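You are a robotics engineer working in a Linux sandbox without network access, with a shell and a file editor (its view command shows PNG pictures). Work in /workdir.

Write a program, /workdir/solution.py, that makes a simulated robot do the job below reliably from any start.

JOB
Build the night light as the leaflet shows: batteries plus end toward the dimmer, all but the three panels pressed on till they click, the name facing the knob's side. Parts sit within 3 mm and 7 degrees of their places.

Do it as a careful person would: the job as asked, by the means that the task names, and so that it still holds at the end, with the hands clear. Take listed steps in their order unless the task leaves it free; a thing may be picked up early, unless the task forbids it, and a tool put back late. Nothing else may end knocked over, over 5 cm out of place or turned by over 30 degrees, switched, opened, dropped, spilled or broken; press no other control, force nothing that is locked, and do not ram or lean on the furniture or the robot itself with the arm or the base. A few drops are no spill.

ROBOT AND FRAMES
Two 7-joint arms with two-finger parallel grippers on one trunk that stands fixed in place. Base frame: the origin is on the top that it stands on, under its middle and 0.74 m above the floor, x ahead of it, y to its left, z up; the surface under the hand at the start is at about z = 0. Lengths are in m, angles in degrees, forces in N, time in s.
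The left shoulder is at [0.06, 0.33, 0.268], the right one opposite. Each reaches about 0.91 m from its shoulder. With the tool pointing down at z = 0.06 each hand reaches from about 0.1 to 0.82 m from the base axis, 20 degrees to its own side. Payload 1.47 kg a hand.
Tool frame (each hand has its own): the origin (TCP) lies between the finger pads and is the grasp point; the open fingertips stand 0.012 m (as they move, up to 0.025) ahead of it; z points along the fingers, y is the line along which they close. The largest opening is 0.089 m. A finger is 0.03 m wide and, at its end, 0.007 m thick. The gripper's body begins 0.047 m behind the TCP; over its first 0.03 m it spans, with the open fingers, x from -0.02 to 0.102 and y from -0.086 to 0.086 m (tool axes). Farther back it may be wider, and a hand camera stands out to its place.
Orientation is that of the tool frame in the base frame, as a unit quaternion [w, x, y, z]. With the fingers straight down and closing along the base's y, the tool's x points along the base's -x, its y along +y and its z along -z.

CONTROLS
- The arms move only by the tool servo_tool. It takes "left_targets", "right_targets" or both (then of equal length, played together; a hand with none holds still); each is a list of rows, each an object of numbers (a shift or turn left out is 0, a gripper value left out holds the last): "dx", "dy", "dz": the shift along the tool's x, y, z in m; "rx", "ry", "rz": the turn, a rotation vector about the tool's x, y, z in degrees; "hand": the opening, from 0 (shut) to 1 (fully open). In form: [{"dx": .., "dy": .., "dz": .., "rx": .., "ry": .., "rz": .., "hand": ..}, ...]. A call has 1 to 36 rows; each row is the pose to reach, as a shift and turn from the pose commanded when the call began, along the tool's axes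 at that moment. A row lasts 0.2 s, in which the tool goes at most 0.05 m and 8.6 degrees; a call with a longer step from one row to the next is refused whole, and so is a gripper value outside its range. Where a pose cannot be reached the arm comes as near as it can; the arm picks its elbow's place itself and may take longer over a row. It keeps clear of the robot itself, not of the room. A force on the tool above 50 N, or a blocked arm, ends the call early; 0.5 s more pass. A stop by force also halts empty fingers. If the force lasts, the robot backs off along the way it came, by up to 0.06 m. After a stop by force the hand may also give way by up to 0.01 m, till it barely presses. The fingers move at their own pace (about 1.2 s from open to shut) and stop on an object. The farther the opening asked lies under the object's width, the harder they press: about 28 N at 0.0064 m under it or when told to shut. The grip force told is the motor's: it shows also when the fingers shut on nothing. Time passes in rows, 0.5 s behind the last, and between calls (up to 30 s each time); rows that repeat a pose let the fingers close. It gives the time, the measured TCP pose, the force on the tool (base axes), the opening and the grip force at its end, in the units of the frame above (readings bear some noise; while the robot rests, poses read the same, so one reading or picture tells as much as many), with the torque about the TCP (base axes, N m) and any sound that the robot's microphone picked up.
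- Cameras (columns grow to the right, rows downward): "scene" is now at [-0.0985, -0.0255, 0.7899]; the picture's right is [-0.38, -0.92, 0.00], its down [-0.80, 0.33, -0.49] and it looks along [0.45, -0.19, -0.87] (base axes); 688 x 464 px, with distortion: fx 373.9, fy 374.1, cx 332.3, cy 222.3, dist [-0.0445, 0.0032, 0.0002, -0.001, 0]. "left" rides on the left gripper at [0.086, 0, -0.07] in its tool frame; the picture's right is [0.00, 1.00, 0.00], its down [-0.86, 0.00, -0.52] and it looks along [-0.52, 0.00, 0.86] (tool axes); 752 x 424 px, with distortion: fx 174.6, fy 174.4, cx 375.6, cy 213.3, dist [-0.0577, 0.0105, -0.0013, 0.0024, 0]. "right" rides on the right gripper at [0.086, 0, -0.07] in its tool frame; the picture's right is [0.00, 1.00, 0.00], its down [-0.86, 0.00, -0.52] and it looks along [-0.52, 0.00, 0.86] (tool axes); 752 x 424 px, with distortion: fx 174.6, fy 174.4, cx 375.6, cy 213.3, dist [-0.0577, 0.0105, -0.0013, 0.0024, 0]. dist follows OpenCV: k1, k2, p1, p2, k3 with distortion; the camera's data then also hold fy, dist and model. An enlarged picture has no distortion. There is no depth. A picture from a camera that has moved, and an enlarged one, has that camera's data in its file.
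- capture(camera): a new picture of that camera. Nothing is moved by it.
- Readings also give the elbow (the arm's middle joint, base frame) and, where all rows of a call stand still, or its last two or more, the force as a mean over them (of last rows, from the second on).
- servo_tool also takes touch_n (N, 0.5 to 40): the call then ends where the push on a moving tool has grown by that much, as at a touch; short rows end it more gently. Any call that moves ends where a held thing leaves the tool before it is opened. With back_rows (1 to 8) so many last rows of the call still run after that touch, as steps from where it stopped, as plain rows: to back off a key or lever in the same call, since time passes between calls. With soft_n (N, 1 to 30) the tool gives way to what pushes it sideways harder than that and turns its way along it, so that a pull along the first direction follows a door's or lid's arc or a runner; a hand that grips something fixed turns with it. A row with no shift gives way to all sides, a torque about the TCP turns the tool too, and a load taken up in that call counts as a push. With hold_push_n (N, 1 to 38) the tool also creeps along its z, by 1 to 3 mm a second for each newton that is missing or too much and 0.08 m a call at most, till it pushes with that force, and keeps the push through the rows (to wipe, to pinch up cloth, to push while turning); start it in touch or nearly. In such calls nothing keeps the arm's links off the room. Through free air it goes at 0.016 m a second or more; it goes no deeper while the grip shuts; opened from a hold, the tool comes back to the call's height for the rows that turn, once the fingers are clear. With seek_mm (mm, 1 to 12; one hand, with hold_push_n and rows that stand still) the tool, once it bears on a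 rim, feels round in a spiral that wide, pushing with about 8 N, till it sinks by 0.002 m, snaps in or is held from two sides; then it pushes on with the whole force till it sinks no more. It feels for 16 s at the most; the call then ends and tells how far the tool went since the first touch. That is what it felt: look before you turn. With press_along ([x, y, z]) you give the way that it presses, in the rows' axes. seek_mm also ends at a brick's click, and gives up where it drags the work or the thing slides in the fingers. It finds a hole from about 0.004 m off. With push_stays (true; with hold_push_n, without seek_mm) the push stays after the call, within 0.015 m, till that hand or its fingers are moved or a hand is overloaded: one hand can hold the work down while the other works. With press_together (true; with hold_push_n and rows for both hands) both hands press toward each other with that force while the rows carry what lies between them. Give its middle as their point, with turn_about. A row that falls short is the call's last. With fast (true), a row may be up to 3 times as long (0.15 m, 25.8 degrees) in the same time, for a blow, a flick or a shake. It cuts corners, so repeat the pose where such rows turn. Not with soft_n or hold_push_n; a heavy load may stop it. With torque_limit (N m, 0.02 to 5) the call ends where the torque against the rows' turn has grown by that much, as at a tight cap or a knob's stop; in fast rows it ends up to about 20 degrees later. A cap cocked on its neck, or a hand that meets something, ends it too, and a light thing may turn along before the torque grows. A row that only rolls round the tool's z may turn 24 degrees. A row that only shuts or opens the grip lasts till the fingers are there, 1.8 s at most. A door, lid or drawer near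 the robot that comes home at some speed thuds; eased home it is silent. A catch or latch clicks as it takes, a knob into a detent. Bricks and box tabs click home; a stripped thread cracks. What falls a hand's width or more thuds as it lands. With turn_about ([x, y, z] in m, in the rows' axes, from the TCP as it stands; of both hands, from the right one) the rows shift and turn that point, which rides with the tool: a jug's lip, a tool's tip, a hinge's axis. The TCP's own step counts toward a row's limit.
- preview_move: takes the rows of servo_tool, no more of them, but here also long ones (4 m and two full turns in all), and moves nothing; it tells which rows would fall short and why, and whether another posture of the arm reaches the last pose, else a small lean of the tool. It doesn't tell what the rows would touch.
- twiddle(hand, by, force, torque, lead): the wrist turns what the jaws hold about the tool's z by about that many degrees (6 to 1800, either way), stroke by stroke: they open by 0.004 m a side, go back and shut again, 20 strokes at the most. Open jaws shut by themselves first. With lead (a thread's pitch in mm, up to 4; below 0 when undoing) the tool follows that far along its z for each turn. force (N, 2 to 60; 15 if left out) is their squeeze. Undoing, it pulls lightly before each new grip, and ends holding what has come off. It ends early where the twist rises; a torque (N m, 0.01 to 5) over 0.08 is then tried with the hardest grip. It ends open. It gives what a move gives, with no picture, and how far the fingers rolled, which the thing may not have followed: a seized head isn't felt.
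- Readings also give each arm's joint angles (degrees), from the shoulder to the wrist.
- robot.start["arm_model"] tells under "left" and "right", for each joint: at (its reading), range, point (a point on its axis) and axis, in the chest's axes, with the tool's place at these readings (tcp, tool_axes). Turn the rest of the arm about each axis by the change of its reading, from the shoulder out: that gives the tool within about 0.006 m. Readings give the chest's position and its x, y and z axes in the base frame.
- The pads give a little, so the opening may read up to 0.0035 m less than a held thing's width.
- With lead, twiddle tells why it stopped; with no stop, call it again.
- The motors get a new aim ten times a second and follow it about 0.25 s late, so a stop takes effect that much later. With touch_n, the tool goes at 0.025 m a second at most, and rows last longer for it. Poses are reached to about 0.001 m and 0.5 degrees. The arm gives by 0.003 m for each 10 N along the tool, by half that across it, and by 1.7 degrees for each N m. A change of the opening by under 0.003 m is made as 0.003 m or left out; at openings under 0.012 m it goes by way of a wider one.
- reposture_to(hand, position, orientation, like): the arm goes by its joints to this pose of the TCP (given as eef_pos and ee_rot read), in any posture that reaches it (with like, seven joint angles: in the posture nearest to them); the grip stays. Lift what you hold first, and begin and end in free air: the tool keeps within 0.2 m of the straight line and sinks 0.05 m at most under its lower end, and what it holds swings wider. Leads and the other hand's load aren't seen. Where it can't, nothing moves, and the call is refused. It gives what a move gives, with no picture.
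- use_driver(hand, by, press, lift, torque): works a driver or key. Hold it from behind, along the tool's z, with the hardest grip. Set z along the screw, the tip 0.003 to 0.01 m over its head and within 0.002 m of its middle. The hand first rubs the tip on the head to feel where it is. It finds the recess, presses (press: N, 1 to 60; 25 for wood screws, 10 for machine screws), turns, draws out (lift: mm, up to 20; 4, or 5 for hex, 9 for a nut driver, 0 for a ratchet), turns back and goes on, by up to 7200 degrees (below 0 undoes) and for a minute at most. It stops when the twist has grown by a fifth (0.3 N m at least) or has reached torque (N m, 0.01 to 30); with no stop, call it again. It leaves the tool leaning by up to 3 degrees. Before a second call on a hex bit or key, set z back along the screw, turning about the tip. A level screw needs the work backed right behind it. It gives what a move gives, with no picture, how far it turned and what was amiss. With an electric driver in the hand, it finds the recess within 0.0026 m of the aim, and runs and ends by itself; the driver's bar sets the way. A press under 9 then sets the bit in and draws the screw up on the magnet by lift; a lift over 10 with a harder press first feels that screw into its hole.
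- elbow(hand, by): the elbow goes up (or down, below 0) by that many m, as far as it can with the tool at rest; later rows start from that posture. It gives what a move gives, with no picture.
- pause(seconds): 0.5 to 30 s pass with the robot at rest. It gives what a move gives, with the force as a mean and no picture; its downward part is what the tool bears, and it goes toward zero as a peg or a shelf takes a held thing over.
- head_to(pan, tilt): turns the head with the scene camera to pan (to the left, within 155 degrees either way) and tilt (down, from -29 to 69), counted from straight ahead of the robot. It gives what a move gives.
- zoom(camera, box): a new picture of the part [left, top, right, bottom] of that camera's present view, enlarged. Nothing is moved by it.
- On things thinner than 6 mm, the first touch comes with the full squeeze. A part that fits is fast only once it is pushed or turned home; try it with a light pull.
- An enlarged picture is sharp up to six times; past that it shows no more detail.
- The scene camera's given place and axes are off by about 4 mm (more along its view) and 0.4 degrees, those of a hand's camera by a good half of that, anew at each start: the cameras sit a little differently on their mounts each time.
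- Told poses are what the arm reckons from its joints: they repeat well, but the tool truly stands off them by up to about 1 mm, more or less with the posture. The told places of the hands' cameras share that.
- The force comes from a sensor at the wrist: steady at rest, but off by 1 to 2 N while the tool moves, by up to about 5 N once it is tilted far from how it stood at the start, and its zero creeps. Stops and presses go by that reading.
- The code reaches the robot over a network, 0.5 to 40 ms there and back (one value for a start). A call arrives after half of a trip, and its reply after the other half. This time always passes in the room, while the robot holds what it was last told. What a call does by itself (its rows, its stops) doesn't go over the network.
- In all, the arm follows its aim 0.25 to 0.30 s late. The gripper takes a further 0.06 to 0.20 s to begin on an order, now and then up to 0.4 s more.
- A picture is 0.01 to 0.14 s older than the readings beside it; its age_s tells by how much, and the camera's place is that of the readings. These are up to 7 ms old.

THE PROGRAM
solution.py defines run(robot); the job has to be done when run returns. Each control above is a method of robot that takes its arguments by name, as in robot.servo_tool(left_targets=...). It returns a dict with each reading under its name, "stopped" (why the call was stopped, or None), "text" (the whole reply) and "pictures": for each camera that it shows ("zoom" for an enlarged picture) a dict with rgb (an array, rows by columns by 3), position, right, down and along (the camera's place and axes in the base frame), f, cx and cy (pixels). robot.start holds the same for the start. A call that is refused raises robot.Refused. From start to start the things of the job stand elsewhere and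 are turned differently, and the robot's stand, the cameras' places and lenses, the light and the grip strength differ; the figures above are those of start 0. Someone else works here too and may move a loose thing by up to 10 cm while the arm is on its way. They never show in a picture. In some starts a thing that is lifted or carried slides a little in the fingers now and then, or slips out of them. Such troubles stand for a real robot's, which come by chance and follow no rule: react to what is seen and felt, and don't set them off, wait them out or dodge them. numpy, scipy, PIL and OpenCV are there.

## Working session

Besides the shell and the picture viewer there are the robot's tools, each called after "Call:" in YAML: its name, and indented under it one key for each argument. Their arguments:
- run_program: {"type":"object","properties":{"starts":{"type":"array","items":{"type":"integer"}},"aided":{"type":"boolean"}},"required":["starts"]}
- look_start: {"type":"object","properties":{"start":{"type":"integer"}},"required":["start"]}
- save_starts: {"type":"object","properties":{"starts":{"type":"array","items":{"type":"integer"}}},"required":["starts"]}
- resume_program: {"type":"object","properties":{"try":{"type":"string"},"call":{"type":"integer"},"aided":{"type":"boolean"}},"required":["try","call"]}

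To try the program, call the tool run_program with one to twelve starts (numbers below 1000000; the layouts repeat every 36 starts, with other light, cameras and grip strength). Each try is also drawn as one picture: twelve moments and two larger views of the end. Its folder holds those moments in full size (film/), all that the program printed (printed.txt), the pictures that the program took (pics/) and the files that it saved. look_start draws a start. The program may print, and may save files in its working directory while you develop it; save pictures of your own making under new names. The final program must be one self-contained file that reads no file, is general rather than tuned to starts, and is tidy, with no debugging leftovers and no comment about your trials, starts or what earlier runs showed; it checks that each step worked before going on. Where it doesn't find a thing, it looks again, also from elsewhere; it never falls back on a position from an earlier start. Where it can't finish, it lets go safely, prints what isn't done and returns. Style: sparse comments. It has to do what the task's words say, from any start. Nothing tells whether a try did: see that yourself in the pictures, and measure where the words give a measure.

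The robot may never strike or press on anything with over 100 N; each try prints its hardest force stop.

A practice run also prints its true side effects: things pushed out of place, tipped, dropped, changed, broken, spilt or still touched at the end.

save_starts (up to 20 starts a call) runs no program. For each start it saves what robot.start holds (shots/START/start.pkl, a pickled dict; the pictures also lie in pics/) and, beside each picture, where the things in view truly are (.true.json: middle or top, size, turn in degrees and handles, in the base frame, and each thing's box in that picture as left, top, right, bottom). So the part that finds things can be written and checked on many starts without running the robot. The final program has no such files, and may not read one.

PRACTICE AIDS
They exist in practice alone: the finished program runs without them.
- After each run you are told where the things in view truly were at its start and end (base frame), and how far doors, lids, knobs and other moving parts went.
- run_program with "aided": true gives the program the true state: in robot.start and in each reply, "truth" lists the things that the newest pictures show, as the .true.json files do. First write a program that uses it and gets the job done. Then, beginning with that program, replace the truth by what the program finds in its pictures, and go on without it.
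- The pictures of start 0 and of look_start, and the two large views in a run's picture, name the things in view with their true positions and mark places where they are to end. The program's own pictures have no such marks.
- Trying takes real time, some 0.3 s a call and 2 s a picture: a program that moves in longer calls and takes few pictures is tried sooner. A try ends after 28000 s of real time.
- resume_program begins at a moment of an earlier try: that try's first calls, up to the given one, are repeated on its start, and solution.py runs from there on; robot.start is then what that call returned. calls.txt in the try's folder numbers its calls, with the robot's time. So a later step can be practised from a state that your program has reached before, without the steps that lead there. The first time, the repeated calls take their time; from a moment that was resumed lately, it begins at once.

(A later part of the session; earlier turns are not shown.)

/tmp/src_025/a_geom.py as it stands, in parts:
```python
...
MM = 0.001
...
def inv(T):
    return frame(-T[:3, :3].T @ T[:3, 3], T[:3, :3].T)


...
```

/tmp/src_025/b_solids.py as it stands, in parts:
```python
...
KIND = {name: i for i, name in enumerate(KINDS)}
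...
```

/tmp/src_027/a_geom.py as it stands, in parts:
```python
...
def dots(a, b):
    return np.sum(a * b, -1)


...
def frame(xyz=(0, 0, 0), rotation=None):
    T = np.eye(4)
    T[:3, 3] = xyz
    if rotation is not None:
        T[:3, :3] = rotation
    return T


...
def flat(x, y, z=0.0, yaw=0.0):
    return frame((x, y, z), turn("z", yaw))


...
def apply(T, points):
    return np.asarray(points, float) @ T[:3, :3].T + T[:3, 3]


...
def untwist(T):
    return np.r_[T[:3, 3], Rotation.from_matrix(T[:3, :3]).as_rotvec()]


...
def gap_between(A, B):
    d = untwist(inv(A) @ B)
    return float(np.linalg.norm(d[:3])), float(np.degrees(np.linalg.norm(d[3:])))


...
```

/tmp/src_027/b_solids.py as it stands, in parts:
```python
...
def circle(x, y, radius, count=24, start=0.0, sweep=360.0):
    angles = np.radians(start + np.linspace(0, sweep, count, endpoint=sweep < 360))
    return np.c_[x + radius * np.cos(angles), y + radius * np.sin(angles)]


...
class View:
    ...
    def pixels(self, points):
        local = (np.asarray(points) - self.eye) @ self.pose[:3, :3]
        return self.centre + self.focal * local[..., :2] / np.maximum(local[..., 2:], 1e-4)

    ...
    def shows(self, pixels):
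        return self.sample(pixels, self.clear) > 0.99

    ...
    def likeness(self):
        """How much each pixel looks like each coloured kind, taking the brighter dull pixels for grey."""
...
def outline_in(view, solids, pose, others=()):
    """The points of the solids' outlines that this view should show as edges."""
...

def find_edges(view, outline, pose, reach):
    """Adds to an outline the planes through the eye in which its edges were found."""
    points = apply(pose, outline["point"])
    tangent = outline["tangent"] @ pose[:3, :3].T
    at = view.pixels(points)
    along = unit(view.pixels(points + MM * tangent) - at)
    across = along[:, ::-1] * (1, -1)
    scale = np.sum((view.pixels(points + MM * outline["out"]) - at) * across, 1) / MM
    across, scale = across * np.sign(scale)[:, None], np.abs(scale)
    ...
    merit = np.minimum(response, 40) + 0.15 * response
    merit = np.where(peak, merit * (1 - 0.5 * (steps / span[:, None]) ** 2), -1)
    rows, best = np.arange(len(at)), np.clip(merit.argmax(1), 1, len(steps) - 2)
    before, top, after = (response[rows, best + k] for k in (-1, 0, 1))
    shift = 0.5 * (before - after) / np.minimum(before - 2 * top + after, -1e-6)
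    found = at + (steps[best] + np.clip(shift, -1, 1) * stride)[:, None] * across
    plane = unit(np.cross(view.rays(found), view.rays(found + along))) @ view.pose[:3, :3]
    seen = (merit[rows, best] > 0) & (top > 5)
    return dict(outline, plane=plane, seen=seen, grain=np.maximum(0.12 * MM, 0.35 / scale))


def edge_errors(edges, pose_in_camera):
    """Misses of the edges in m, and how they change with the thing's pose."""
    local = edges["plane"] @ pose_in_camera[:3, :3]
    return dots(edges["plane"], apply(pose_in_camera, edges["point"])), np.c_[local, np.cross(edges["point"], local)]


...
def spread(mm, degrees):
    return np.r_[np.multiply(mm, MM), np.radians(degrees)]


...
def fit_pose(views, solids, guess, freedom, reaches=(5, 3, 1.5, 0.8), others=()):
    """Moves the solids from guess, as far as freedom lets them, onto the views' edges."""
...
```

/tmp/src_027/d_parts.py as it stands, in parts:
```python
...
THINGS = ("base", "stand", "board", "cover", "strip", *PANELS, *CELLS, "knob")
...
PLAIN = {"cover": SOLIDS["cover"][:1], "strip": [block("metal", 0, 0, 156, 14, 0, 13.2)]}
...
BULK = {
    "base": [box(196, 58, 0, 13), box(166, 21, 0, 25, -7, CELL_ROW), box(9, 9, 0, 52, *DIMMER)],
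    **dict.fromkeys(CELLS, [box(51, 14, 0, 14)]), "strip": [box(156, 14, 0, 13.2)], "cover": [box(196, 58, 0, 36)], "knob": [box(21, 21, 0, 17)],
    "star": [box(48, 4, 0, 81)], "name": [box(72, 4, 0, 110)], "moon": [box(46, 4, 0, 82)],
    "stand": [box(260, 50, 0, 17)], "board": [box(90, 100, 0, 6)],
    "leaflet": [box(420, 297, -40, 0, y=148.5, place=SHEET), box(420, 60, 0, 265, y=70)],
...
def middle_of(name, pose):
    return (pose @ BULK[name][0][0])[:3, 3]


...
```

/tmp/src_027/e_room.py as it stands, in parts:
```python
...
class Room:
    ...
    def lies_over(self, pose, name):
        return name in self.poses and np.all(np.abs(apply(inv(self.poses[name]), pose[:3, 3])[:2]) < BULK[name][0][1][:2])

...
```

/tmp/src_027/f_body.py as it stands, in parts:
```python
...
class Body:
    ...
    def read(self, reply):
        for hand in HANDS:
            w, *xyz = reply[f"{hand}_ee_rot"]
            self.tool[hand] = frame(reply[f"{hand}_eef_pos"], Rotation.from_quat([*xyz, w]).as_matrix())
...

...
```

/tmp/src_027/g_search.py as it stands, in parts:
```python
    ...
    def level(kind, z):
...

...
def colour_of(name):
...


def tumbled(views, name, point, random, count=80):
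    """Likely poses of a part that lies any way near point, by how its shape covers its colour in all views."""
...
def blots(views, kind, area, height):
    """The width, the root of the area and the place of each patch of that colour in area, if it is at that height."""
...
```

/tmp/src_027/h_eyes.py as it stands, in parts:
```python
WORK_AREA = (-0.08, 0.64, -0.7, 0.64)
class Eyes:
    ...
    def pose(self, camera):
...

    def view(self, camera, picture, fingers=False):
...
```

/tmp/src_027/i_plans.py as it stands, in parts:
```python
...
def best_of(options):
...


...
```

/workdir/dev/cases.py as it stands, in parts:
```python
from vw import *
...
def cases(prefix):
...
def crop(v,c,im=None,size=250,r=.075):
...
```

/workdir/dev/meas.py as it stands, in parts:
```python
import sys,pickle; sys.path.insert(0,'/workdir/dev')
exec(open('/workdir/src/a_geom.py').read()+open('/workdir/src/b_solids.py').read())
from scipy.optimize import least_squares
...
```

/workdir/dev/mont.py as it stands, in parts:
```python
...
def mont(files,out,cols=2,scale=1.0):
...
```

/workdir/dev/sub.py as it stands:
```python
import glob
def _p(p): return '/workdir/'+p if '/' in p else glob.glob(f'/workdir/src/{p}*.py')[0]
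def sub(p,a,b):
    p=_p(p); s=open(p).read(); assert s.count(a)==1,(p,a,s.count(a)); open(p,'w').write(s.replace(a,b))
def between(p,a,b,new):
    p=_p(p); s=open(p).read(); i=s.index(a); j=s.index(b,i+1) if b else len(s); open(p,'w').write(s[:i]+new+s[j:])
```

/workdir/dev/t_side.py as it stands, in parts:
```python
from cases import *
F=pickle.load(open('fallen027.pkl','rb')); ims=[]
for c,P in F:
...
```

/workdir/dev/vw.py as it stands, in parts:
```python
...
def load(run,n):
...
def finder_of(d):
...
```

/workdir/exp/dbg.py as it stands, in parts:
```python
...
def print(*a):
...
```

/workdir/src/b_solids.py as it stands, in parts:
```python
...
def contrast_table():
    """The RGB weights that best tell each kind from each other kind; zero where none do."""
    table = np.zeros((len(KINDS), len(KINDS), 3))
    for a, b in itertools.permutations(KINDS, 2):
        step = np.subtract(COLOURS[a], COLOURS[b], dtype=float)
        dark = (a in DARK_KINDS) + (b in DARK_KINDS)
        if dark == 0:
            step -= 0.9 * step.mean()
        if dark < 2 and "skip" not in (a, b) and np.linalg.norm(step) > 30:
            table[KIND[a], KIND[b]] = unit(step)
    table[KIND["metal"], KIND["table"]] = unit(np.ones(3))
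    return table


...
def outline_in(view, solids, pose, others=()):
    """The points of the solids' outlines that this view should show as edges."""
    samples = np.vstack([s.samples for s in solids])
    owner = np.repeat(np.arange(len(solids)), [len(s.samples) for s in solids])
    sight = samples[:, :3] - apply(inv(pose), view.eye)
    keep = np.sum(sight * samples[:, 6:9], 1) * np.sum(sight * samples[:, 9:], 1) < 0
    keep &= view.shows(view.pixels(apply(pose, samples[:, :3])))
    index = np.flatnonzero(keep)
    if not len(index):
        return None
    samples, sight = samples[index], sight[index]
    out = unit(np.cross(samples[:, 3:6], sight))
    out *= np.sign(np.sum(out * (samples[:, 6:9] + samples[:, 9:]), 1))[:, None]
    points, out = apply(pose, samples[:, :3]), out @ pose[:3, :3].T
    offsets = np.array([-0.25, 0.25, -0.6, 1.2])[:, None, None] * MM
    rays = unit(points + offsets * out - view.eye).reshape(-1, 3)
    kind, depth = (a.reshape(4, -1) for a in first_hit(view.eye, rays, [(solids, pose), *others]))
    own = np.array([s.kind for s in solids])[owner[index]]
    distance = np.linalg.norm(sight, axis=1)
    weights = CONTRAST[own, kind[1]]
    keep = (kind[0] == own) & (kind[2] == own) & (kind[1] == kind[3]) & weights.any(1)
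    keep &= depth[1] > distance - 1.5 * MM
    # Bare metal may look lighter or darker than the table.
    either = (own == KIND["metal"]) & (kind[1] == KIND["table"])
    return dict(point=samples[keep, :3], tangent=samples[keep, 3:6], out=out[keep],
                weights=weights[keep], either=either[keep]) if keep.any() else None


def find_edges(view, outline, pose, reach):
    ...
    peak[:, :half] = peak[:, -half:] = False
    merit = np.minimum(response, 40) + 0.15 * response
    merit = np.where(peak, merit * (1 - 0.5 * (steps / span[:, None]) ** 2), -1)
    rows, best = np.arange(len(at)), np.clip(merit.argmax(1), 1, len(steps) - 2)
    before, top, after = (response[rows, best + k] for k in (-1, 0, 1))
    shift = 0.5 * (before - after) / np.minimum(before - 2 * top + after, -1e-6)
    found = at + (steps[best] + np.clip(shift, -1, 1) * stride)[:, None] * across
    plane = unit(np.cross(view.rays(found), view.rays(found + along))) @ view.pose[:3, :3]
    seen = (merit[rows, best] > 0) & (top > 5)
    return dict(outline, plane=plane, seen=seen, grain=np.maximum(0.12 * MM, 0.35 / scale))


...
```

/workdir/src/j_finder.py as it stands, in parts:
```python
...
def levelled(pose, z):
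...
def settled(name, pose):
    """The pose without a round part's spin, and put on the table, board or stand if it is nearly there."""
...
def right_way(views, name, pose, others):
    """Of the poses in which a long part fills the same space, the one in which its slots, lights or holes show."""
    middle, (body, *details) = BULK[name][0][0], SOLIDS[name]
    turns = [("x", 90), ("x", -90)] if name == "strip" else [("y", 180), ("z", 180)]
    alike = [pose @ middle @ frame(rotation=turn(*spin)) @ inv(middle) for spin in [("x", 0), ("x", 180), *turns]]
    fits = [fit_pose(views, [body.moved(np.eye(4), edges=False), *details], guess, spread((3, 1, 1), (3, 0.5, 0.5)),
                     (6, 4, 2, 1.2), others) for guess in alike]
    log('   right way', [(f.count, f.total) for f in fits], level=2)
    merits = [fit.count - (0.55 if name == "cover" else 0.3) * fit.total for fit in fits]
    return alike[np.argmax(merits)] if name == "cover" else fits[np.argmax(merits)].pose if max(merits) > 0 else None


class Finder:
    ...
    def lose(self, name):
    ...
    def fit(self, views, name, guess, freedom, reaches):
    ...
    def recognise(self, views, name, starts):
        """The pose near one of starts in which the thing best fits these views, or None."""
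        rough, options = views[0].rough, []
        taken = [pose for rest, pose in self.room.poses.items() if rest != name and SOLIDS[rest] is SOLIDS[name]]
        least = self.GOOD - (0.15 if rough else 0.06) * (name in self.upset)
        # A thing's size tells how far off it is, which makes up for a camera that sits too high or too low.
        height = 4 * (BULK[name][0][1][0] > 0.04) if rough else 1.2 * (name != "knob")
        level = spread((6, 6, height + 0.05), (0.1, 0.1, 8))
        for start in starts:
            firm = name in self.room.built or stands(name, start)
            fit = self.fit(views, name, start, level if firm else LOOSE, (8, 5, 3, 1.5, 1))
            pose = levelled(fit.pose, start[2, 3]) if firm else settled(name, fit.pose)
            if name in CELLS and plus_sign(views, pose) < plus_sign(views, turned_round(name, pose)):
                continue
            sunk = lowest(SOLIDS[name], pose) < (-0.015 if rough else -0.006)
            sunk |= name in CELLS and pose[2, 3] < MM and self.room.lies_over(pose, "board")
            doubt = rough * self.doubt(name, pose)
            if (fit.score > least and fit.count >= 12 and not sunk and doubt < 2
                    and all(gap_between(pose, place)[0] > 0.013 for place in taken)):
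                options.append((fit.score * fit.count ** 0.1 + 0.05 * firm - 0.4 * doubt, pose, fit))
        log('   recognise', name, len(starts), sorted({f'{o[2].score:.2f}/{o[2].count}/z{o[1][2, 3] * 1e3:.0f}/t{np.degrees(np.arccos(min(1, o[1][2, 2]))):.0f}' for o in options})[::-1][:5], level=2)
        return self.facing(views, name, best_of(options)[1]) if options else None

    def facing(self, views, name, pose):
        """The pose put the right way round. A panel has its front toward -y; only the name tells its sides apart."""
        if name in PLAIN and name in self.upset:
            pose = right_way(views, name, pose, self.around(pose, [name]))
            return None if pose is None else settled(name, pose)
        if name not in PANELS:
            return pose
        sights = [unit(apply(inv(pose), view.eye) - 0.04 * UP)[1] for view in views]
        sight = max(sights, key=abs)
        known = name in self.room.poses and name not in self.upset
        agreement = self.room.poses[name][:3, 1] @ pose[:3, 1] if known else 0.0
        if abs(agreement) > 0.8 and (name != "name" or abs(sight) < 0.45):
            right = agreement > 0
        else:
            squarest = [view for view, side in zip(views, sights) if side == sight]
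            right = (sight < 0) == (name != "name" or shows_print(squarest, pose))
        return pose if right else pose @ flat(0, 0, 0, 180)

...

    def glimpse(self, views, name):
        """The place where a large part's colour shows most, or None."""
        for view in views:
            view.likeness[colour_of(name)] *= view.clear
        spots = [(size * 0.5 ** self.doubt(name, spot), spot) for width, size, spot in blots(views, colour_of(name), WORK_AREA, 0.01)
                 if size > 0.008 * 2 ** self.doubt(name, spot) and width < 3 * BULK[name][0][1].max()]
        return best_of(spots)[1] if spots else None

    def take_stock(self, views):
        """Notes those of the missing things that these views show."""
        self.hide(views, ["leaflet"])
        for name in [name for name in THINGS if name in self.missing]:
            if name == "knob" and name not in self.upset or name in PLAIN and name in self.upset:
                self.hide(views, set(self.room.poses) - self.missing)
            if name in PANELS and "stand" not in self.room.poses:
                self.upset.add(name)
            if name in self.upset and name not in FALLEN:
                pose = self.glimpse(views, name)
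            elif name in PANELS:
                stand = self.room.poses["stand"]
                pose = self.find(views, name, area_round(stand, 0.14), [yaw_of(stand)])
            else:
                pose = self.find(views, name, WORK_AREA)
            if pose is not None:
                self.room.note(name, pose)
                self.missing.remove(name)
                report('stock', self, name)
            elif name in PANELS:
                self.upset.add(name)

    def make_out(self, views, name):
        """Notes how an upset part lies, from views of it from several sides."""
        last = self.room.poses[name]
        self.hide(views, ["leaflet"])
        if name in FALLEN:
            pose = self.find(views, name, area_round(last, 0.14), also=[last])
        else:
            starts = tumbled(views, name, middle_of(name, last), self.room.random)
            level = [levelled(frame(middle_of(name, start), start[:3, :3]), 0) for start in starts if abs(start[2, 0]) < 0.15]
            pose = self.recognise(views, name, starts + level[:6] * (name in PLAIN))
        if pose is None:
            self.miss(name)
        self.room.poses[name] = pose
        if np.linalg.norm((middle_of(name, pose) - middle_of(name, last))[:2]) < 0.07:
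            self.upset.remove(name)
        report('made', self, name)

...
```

View /workdir/pics/m.png

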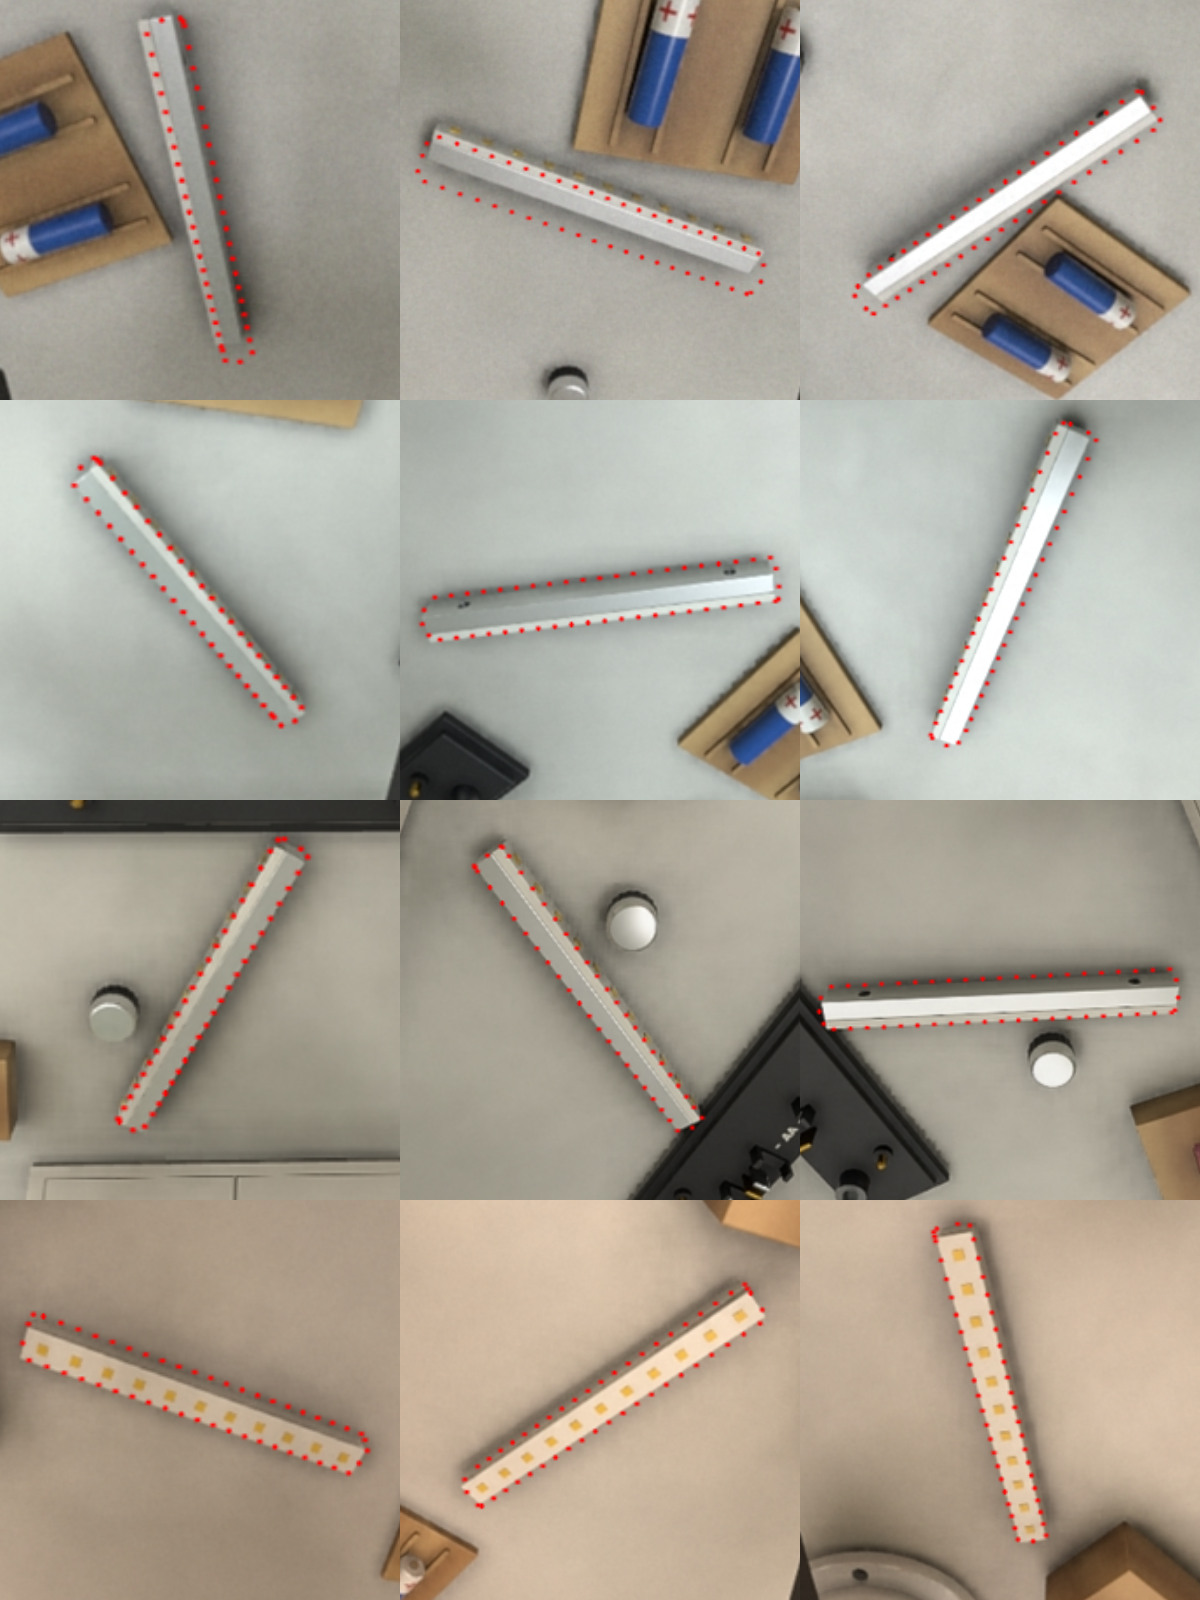

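```bash
cd /workdir/dev; export OMP_NUM_THREADS=1
cat > t_side2.py <<'EOF'
from cases import *
import env
F=pickle.load(open('fallen027.pkl','rb'))
src=open('/workdir/src/b_solids.py').read()
i=src.index('def find_edges'); j=src.index('def edge_errors')
exec(src[i:j].replace('seen=seen,','seen=seen,top=top,'),env.__dict__)
for c,P in F:
    if c['name']=='strip':
        t=c['truth']; T=flat(*t['centre'][:2],0,t['yaw']); V=[load(c['run'],n)[0] for n in c['hand']]
        if t['tilt'] not in (0,90): T=P
        else: T=fit_pose(V,PLAIN['strip'],T,spread((3,3,.5),(.1,.1,3)),(3,1.5,1)).pose
        out=[]
        for v in V:
            r=[]
            for Q in (T,T@flat(0,.04)):
                o=outline_in(v,PLAIN['strip'],Q); e=env.find_edges(v,o,Q,.001); r.append(np.percentile(e['top'],(20,50,80)).round())
            out.append(f'{r[0]} {r[1]} n{np.median(np.abs(np.diff(v.smooth.mean(2)[::4]))):.2f}')
        print(c['run'][-2:],t['tilt'],' | '.join(out))
EOF
python3 t_side2.py
```

```text
29 90 [41. 48. 55.] [2. 3. 4.] n0.76 | [14. 30. 63.] [2. 3. 4.] n0.74 | [13. 36. 55.] [2. 3. 5.] n0.75
31 169 [32. 75. 96.] [2. 4. 6.] n0.78 | [40. 53. 77.] [ 2.  4. 10.] n0.83 | [43. 55. 74.] [2. 3. 5.] n0.86
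32 90 [16. 20. 27.] [1. 2. 3.] n0.42 | [15. 28. 57.] [1. 1. 3.] n0.44 | [ 49.  80. 102.] [1. 2. 2.] n0.45
33 90 [20. 47. 68.] [1. 1. 3.] n0.36 | [11. 38. 57.] [1. 1. 2.] n0.43 | [15. 33. 59.] [1. 1. 3.] n0.33
34 0 [ 4.  9. 24.] [2. 4. 7.] n0.72 | [ 2.  6. 19.] [2. 3. 5.] n0.76 | [35. 58. 84.] [ 2.  3. 13.] n0.78
35 165 [21. 46. 69.] [2. 3. 6.] n0.47 | [14. 40. 98.] [1. 3. 7.] n0.66 | [ 31.  53. 105.] [1. 3. 6.] n0.60
t6 0 [11. 42. 55.] [1. 2. 3.] n0.42 | [14. 39. 62.] [1. 2. 2.] n0.57 | [50. 64. 70.] [1. 2. 3.] n0.51
```

```bash
cd /workdir/dev; export OMP_NUM_THREADS=1
cat > /tmp/e1.py <<'EOF'
from sub import *
sub('b_', "(top > 5)", '(top > 5 + 5 * outline["either"])')
sub('j_', """            doubt = rough * self.doubt(name, pose)
""", """            sunk |= name in PLAIN and abs(pose[2, 0]) < 0.035 and self.hovers(name, pose)
            doubt = rough * self.doubt(name, pose)
""")
sub('j_', """    def facing(self, views, name, pose):
""", """    def hovers(self, name, pose):
        \"\"\"Whether a level strip would hang in the air, or balance on its edge.\"\"\"
        middle = frame(middle_of(name, pose))
        return name == "strip" and middle[2, 3] > 7.5 * MM and not any(self.room.lies_over(middle, thing) for thing in THINGS[:4])

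    def facing(self, views, name, pose):
""")
EOF
PYTHONPATH=. python3 /tmp/e1.py; time python3 t_glimpse.py 027 strip
```

```text
29 strip g34 FAIL n3 ['strip 22 []']
31 strip n3 g18 err [ 0.1  0.6 -0.1] tilt 169/169 yaw -0 5s strip 18 [0.89/360/z23/t93,0.89/359/z22/t88,0.89/359/z22/t87,0.79/320/ [(45,156),(36,134),(33,396),(96,96)]
32 strip n3 g606 err [1.  0.4 1.7] tilt 87/90 yaw 0 6s strip 22 [0.62/270/z0/t0] [(106,396),(17,96),(18,134),(111,170)]
33 strip n3 g715 err [-0.6 -0.4  4.9] tilt 105/90 yaw -179 6s strip 22 [0.68/294/z14/t106,0.68/292/z14/t106,0.66/281/z0/t14,0.65/275 [(19,35),(5,132),(8,396),(24,96)]
34 strip n3 g669 err [ 0.5  0.6 -1.4] tilt 0/0 yaw 0 6s strip 22 [0.89/329/z18/t89,0.88/326/z18/t91,0.86/333/z0/t0,0.86/332/z0 [(393,395),(29,96),(41,130),(15,140)]
35 strip n3 g513 err [-0.4  1.  -1.2] tilt 165/165 yaw 1 5s strip 22 [0.86/361/z27/t165,0.86/361/z15/t15,0.82/344/z23/t106,0.81/34 [(96,96),(8,396),(48,158),(79,255)]
t6 strip n3 g13 err [-1.5  0.5  0.8] tilt 13/0 yaw -180 5s strip 22 [0.77/333/z7/t106] [(54,113),(13,149),(396,396),(35,96)]
real	0m21.378s
user	0m35.108s
sys	0m1.751s
```

```bash
cd /workdir/dev; export OMP_NUM_THREADS=1
cat > t_side3.py <<'EOF'
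from cases import *
import env
F=pickle.load(open('fallen027.pkl','rb')); ims=[]
for c,P in F:
    if c['name']=='strip' and c['truth']['tilt'] in (0,90):
        t=c['truth']; T=flat(*t['centre'][:2],0,t['yaw']); L=[load(c['run'],n) for n in c['hand']]; V=[v for v,_ in L]; Fi=finder_of(L[0][1]); Fi.upset.add('strip')
        f=Fi.fit(V,'strip',T,spread((6,6,1.25),(.1,.1,8)),(8,5,3,1.5,1)); f2=Fi.fit(V,'strip',T,spread((6,6,1.25),(.1,.1,8)),(3,1.5,1))
        S=tumbled(V,'strip',np.array(t['centre']),np.random.default_rng(0))
        print(c['run'][-2:],t['tilt'],f.count,f.total,untwist(inv(T)@f.pose)[:3]*1e3,f2.count,f2.total,untwist(inv(T)@f2.pose)[:3]*1e3)
        print('    ',[(((middle_of('strip',s)-t['centre'])@T[:3,:3]*1e3).round().astype(int).tolist(),int(s[2,0]*100)) for s in S[:7]])
        if c['run'][-2:] in ('29','33','t6'):
          for v in V:
            im=np.ascontiguousarray(np.uint8(v.rgb)[:,:,::-1]); o=outline_in(v,PLAIN['strip'],f2.pose)
            im2=crop(v,apply(T,(.06,0,.007)),im,size=330,r=.03); p0=v.pixels(apply(T,(.06,0,.007))); k=330/2/(.03*v.focal/np.linalg.norm(v.eye-apply(T,(.06,0,.007))))
            for p in (v.pixels(apply(f2.pose,o['point']))-p0)*k+165: cv2.circle(im2,tuple(np.int32(p*8)),8,(0,0,255),-1,cv2.LINE_AA,3)
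            ims.append(im2)
mont(ims,'/workdir/pics/m.png',3,1)
EOF
python3 t_side3.py
```

```text
29 90 257 432 [-0.87 -0.1  -0.9 ] 257 432 [-0.87 -0.1  -0.9 ]
     [([2, 2, 9], -4), ([-2, 1, 9], 0), ([0, 3, 8], 5), ([-8, 2, 4], -2), ([6, 2, 6], -2), ([-4, 2, 13], 0), ([-1, 0, 12], 6)]
32 90 235 432 [1.61 0.23 0.3 ] 232 432 [0.88 0.18 0.5 ]
     [([5, 2, 14], 1), ([4, 2, 14], -1), ([-1, 1, 14], 2), ([-1, 2, 11], 6), ([-3, 3, 12], 0), ([-4, -2, 16], 0), ([-2, 0, 16], 8)]
33 90 284 426 [-0.57 -0.37  0.04] 284 426 [-0.56 -0.37  0.04]
     [([66, 92, 5], 2), ([65, 95, 3], 0), ([67, 91, 6], 4), ([84, 59, 7], 1), ([99, 31, 7], 3), ([67, 90, 10], -1), ([98, 32, 8], -6)]
34 0 333 387 [ 0.27 -0.77 11.45] 172 361 [1.03 2.16 2.75]
     [([8, 0, 4], 4), ([-4, -1, 1], -9), ([-4, -1, 1], -3), ([-7, -2, -2], 19), ([-4, -3, 2], -2), ([6, -1, 8], -11), ([7, 1, -1], 3)]
t6 0 269 432 [-0.05 -0.11  0.27] 270 432 [-0.04 -0.11  0.27]
     [([-9, -12, 1], 0), ([-1, -12, 3], -7), ([-15, -12, 3], 4), ([2, -12, 2], 3), ([6, -11, 2], 0), ([4, -10, 1], -3), ([-7, 9, 4], -5)]
```

View /workdir/pics/m.png

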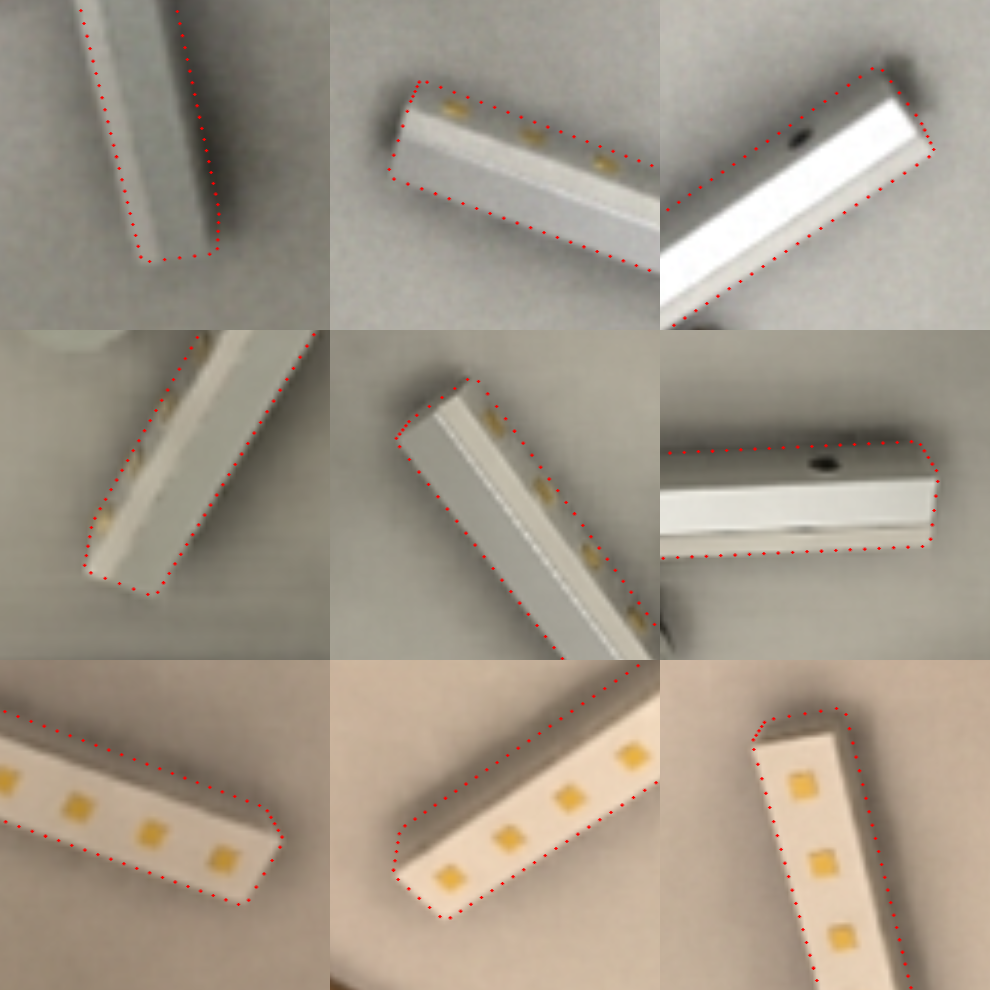

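```bash
cd /workdir/dev; export OMP_NUM_THREADS=1
cat > /tmp/e1.py <<'EOF'
from sub import *
sub('b_', """    owner = np.repeat(np.arange(len(solids)), [len(s.samples) for s in solids])
    sight = samples[:, :3] - apply(inv(pose), view.eye)
    keep = np.sum(sight * samples[:, 6:9], 1) * np.sum(sight * samples[:, 9:], 1) < 0
    keep &= view.shows(view.pixels(apply(pose, samples[:, :3])))
    index = np.flatnonzero(keep)
    if not len(index):
        return None
    samples, sight = samples[index], sight[index]
""", """    own = np.repeat([s.kind for s in solids], [len(s.samples) for s in solids])
    sight, points = samples[:, :3] - apply(inv(pose), view.eye), apply(pose, samples[:, :3])
    faces = np.sum([dots(sight, samples[:, 6:9]) < 0, dots(sight, samples[:, 9:]) < 0], 0)
    # Bare metal shows its creases too, but not the edges that lie in its shadow.
    keep = np.where(own == KIND["metal"], (faces > 0) & (points[:, 2] > 2.5 * MM), faces == 1)
    keep &= view.shows(view.pixels(points))
    if not keep.any():
        return None
    samples, own, sight, points = samples[keep], own[keep], sight[keep], points[keep]
""")
sub('b_', """    points, out = apply(pose, samples[:, :3]), out @ pose[:3, :3].T
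""", """    out = out @ pose[:3, :3].T
""")
sub('b_', """    own = np.array([s.kind for s in solids])[owner[index]]
    distance = np.linalg.norm(sight, axis=1)
""", "")
sub('b_', """depth[1] > distance - 1.5 * MM
    # Bare metal may look lighter or darker than the table.
    either = (own == KIND["metal"]) & (kind[1] == KIND["table"])
""", """depth[1] > np.linalg.norm(sight, axis=1) - 1.5 * MM
    either = (own == KIND["metal"]) & np.isin(kind[1], (KIND["table"], KIND["metal"]))
""")
sub('b_', """table[KIND["metal"], KIND["table"]] =""", """table[KIND["metal"], [KIND["table"], KIND["metal"]]] =""")
EOF
PYTHONPATH=. python3 /tmp/e1.py; python3 t_side3.py | grep -v '^   '; time python3 t_glimpse.py 027 strip
```

```text
29 90 402 421 [-0.8 -0.1 -0.5] 402 421 [-0.8 -0.1 -0.5]
32 90 393 431 [ 0.31 -0.3   1.43] 393 431 [ 0.3  -0.3   1.43]
33 90 408 422 [-0.41 -0.34  0.41] 408 422 [-0.41 -0.34  0.41]
34 0 521 589 [ 0.21 -0.7  11.51] 154 298 [ 1.28 -0.84 -1.69]
t6 0 408 425 [-0.31 -0.03  0.24] 408 425 [-0.31 -0.03  0.24]
29 strip n3 g34 err [-0.6 -0.2 -0.7] tilt 85/90 yaw -0 6s strip 22 [0.95/402/z0/t0] [(33,396),(17,96),(143,166),(56,170)]
31 strip n3 g18 err [ 0.2  0.5 -0.1] tilt 169/169 yaw -0 6s strip 18 [0.92/487/z29/t169,0.92/484/z29/t169,0.91/477/z29/t169,0.89/4 [(96,96),(33,396),(41,146),(35,131)]
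32 strip n3 g606 err [1.  0.4 1.7] tilt 86/90 yaw 0 6s strip 22 [0.91/394/z0/t0,0.91/393/z0/t0] [(114,396),(18,96),(19,143),(108,168)]
33 strip n3 g715 err [-0.4  0.4  0. ] tilt 90/90 yaw 180 6s strip 22 [0.97/413/z7/t90,0.97/408/z0/t0,0.68/351/z12/t107,0.67/389/z1 [(33,396),(21,96),(35,141),(174,219)]
34 strip n3 g669 err [ 0.5  0.6 -1.4] tilt 0/0 yaw 0 7s strip 22 [0.91/508/z18/t89,0.91/506/z18/t92,0.91/505/z18/t92,0.89/524/ [(393,395),(29,96),(37,101),(17,142)]
35 strip n3 g513 err [-0.4  1.  -1.2] tilt 165/165 yaw 1 7s strip 22 [0.89/546/z27/t165,0.88/545/z15/t15,0.88/544/z27/t165,0.88/54 [(96,96),(6,396),(48,158),(80,253)]
t6 strip n3 g13 err [-1.4  0.4  0.8] tilt 12/0 yaw -180 7s strip 22 [0.79/339/z7/t104,0.78/285/z7/t98] [(48,124),(14,157),(396,396),(48,96)]
real	0m26.436s
user	0m42.720s
sys	0m1.888s
```

```bash
cd /workdir/dev; export OMP_NUM_THREADS=1
cat > /tmp/e1.py <<'EOF'
from sub import *
sub('j_', """            sunk |= name in PLAIN and abs(pose[2, 0]) < 0.035 and self.hovers(name, pose)
""", "")
between('j_', "    def hovers(", "    def facing(", "")
sub('j_', """    merits = [fit.count - (0.55 if name == "cover" else 0.3) * fit.total for fit in fits]
    return alike[np.argmax(merits)] if name == "cover" else fits[np.argmax(merits)].pose if max(merits) > 0 else None
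""", """    merits = [fit.count - (0.55 if name == "cover" else 0.3) * fit.total for fit in fits]
    return alike[np.argmax(merits)] if name == "cover" or max(merits) > 0 else None
""")
sub('j_', """            level = [levelled(frame(middle_of(name, start), start[:3, :3]), 0) for start in starts if abs(start[2, 0]) < 0.15]
            pose = self.recognise(views, name, starts + level[:6] * (name in PLAIN))
""", """            level = [levelled(frame(middle_of(name, start), start[:3, :3]), 0) @ flat(0, aside * MM)
                     for start in starts if name == "strip" and abs(start[2, 0]) < 0.15 for aside in (0, -9, 9)]
            pose = self.recognise(views, name, starts + level[:15])
""")
EOF
PYTHONPATH=. python3 /tmp/e1.py; for s in 0 1 2; do python3 t_glimpse.py 027 strip $s; done
```

```text
29 strip n3 g34 err [-0.8 -0.2  0. ] tilt 90/90 yaw -0 6s 
31 strip n3 g18 err [-0.1  0.2  0.1] tilt 169/169 yaw -0 6s 
32 strip n3 g606 err [ 0.4 -0.1  0. ] tilt 90/90 yaw -0 9s 
33 strip n3 g715 err [-0.5 -0.1  0. ] tilt 90/90 yaw 180 9s 
34 strip n3 g669 err [  0.5   0.6 -13.4] tilt 0/0 yaw 0 9s 
35 strip n3 g513 err [-0.3  1.2 -1.1] tilt 165/165 yaw 0 10s 
t6 strip n3 g13 err [-0.1 -0.3 -0.4] tilt 0/0 yaw -180 8s 
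29 strip n3 g34 err [-0.8 -0.2  0. ] tilt 90/90 yaw -0 8s 
31 strip n3 g18 err [ 0.   0.2 -0. ] tilt 169/169 yaw 180 10s 
32 strip n3 g606 err [ 0.4 -0.1  0. ] tilt 90/90 yaw -0 9s 
33 strip n3 g715 err [-0.5 -0.1  0. ] tilt 90/90 yaw 180 10s 
34 strip n3 g669 err [  0.5   0.6 -13.4] tilt 0/0 yaw -180 9s 
35 strip n3 g513 err [-0.3  1.2 -1.1] tilt 165/165 yaw 0 10s 
t6 strip n3 g13 err [-0.1 -0.3 -0.4] tilt 0/0 yaw 0 9s 
29 strip n3 g34 err [-0.8 -0.2  0. ] tilt 90/90 yaw -0 8s 
31 strip n3 g18 err [-0.1  0.2  0.1] tilt 169/169 yaw 180 8s 
32 strip n3 g606 err [ 0.4 -0.1  0. ] tilt 90/90 yaw 180 9s 
33 strip n3 g715 err [-0.5 -0.1  0. ] tilt 90/90 yaw 180 10s 
34 strip n3 g669 err [  0.5   0.6 -13.4] tilt 0/0 yaw -180 10s 
35 strip n3 g513 err [-0.3  1.2 -1.1] tilt 165/165 yaw -180 8s 
t6 strip n3 g13 err [-0.1 -0.3 -0.4] tilt 0/0 yaw 0 11s 
```

```bash
cd /workdir/dev; export OMP_NUM_THREADS=1
cat > t_gl2.py <<'EOF'
from cases import *
ims=[]
for c in cases('027'):
    if (c['name'],c['run'][-2:]) not in (('strip','32'),('strip','34'),('cover','33'),('strip','35')): continue
    name=c['name']; S=[load(c['run'],n) for n in c['scene']]; d=S[0][1]; F=finder_of(d); V=[v for v,_ in S]
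    F.room.poses.pop(name,None); F.lose(name); F.take_stock(V)
    g=F.room.poses[name][:3,3] if name not in F.missing else None; print(c['run'],name,g,c['truth']['centre'])
    for p in (g,np.array(c['truth']['centre'])):
        v=min(V,key=lambda v:np.linalg.norm(v.pixels(p)-np.array(v.rgb.shape[1::-1])/2))
        im=np.ascontiguousarray(np.uint8(v.rgb*(.5+.5*v.clear[...,None]))[:,:,::-1]); m=v.likeness[colour_of(name)]>.5
        im[m]=im[m]//2+np.uint8([0,0,127]); cv2.circle(im,tuple(np.int32(v.pixels(p))),12,(0,255,0),2); ims.append(cv2.resize(im,(480,360)))
mont(ims,'/workdir/pics/m.png',4,.8)
EOF
python3 t_gl2.py
```

```text
027_start32 strip [0.62 0.62 0.  ] [0.39, 0.062, 0.007]
027_start33 cover [0.6  0.53 0.  ] [0.085, 0.171, 0.029]
027_start34 strip [0.61 0.61 0.  ] [0.317, 0.012, 0.02]
027_start35 strip [0.22 0.37 0.  ] [0.416, -0.109, 0.022]
```

View /workdir/pics/m.png

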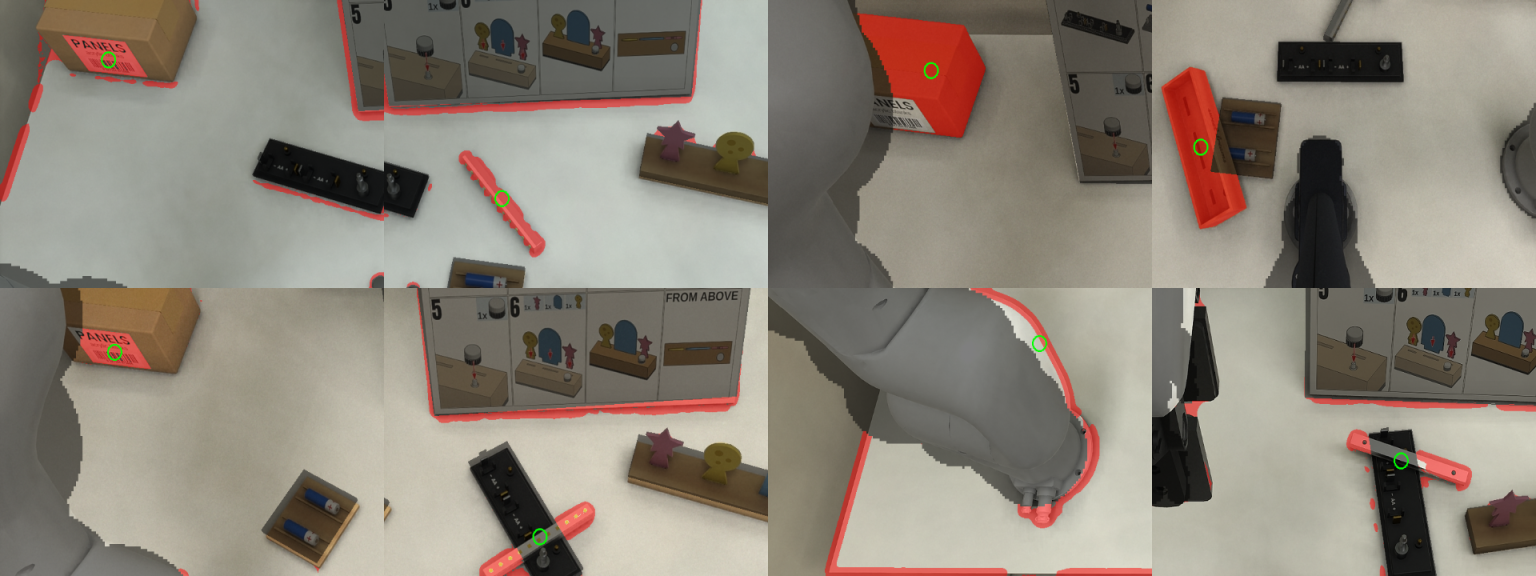

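```bash
cd /workdir/dev; export OMP_NUM_THREADS=1
cat > /tmp/e1.py <<'EOF'
from sub import *
sub('j_', """            pose = levelled(fit.pose, start[2, 3]) if firm else settled(name, fit.pose)
""", """            firm &= rough or len(views) == 1 or abs(fit.pose[2, 3] - start[2, 3]) < 4 * MM
            pose = levelled(fit.pose, start[2, 3]) if firm else settled(name, fit.pose)
""")
between('j_', "    def glimpse(", "    def take_stock(", '''    def glimpse(self, views, name):
        """The place where a large part's colour shows most, the nearer to where it was the better, or None."""
        last, options = self.room.poses.get(name, flat(0.3, 0)), []
        for view in views:
            view.likeness[colour_of(name)] *= view.clear
        for width, size, spot in blots(views, colour_of(name), WORK_AREA, 0.01):
            size *= 0.5 ** self.doubt(name, spot)
            if size > 0.008 and width < 3 * BULK[name][0][1].max():
                options.append((size / (1 + (gap_between(last, spot)[0] / 0.2) ** 2), spot))
        return best_of(options)[1] if options else None

''')
EOF
PYTHONPATH=. python3 /tmp/e1.py
sed -i 's/F.room.poses.pop(name,None); F.lose(name); F.take_stock/F.room.poses[name]=flat(*(c["mid"][:2]+F.room.random.normal(size=2)*.07)); F.lose(name); F.take_stock/' t_glimpse.py
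python3 t_glimpse.py 027 strip,cover 0;  python3 t_glimpse.py 024 knob,star,moon,name 0
```

```text
29 strip n3 g34 err [-0.8 -0.2  0. ] tilt 90/90 yaw -0 8s 
29 cover n3 g37 err [ 0.4  0.4 -0.7] tilt 39/39 yaw -0 6s 
30 cover n3 g41 err [-0.3 -1.1 -0.5] tilt 10/10 yaw -0 6s 
31 strip n3 g18 err [-0.1  0.2  0.1] tilt 169/169 yaw 180 7s 
32 strip n3 g4 err [ 0.4 -0.1  0. ] tilt 90/90 yaw -0 9s 
32 cover n3 g70 err [-0.1 -0.2 -0.5] tilt 17/16 yaw -0 5s 
33 strip n3 g18 err [-0.5 -0.1  0. ] tilt 90/90 yaw 180 9s 
33 cover n3 g7 err [-1.1 -0.7 -0.5] tilt 153/153 yaw 0 5s 
34 strip n3 g60 err [ 0.5  0.6 -1.8] tilt 1/0 yaw -180 9s 
34 cover n3 g10 err [ 0.7  0.3 -1.8] tilt 174/174 yaw 0 6s 
35 strip n3 g61 err [-0.3  1.2 -1.1] tilt 165/165 yaw 0 9s 
35 cover n3 g46 err [ 0.1  0.4 -0.7] tilt 13/13 yaw 0 8s 
t6 strip n3 g13 err [-0.1 -0.3 -0.4] tilt 0/0 yaw -180 7s 
t6 cover n3 g10 err [0.7 0.2 0. ] tilt 0/0 yaw -0 6s 
18 knob n3 g2 err [ 0.1 -0.9 -0.5] tilt 0/0 yaw -114 27s 
18 star n3 g12 err [ 0.3 -0.7  0. ] tilt 97/97 yaw -1 8s 
18 moon n3 g35 err [-0.3 -0.2 -0. ] tilt 0/0 yaw -0 3s 
18 name n3 g4 err [-0.1  0.2  0. ] tilt 93/92 yaw -0 3s 
19 knob n3 g4 err [ 0.1 -0.7 -0.3] tilt 101/98 yaw 178 14s 
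19 star n3 g4 err [ 0.7 -0.1  0. ] tilt 90/90 yaw 180 4s 
19 moon n3 g3 err [-0.1 -0.4  0. ] tilt 90/90 yaw -180 4s 
19 name n3 g51 err [ 0.1 -0.   0. ] tilt 0/0 yaw 0 6s 
20 knob n3 g3 err [ 0.1  0.5 -0.5] tilt 0/0 yaw -158 13s 
20 star n3 g6 err [-0.2 -0.6  0. ] tilt 90/90 yaw -0 4s 
20 moon n3 g44 err [-1.   0.1  0. ] tilt 0/0 yaw 1 4s 
20 name n3 g59 err [ 0.2 -0.3  0. ] tilt 0/0 yaw 0 3s 
21 knob g8 FAIL n3 ['knob 75 []']
21 star n3 g42 err [ 0.4  0.1 -0.5] tilt 0/1 yaw 0 5s 
21 moon n3 g17 err [ 0.2 -0.1 -2.1] tilt 83/83 yaw 180 6s 
21 name n3 g18 err [-0.5 -0.5 -1.2] tilt 90/90 yaw 3 5s 
23 knob n3 g2 err [ 0.5  0.4 -0.5] tilt 0/0 yaw -162 22s 
23 star n3 g3 err [0.7 0.3 0. ] tilt 90/90 yaw -180 4s 
23 moon n3 g10 err [-1.  -0.1 -0.4] tilt 89/90 yaw 180 3s 
23 name n3 g7 err [ 0.   0.1 -0.3] tilt 90/90 yaw -0 6s 
```

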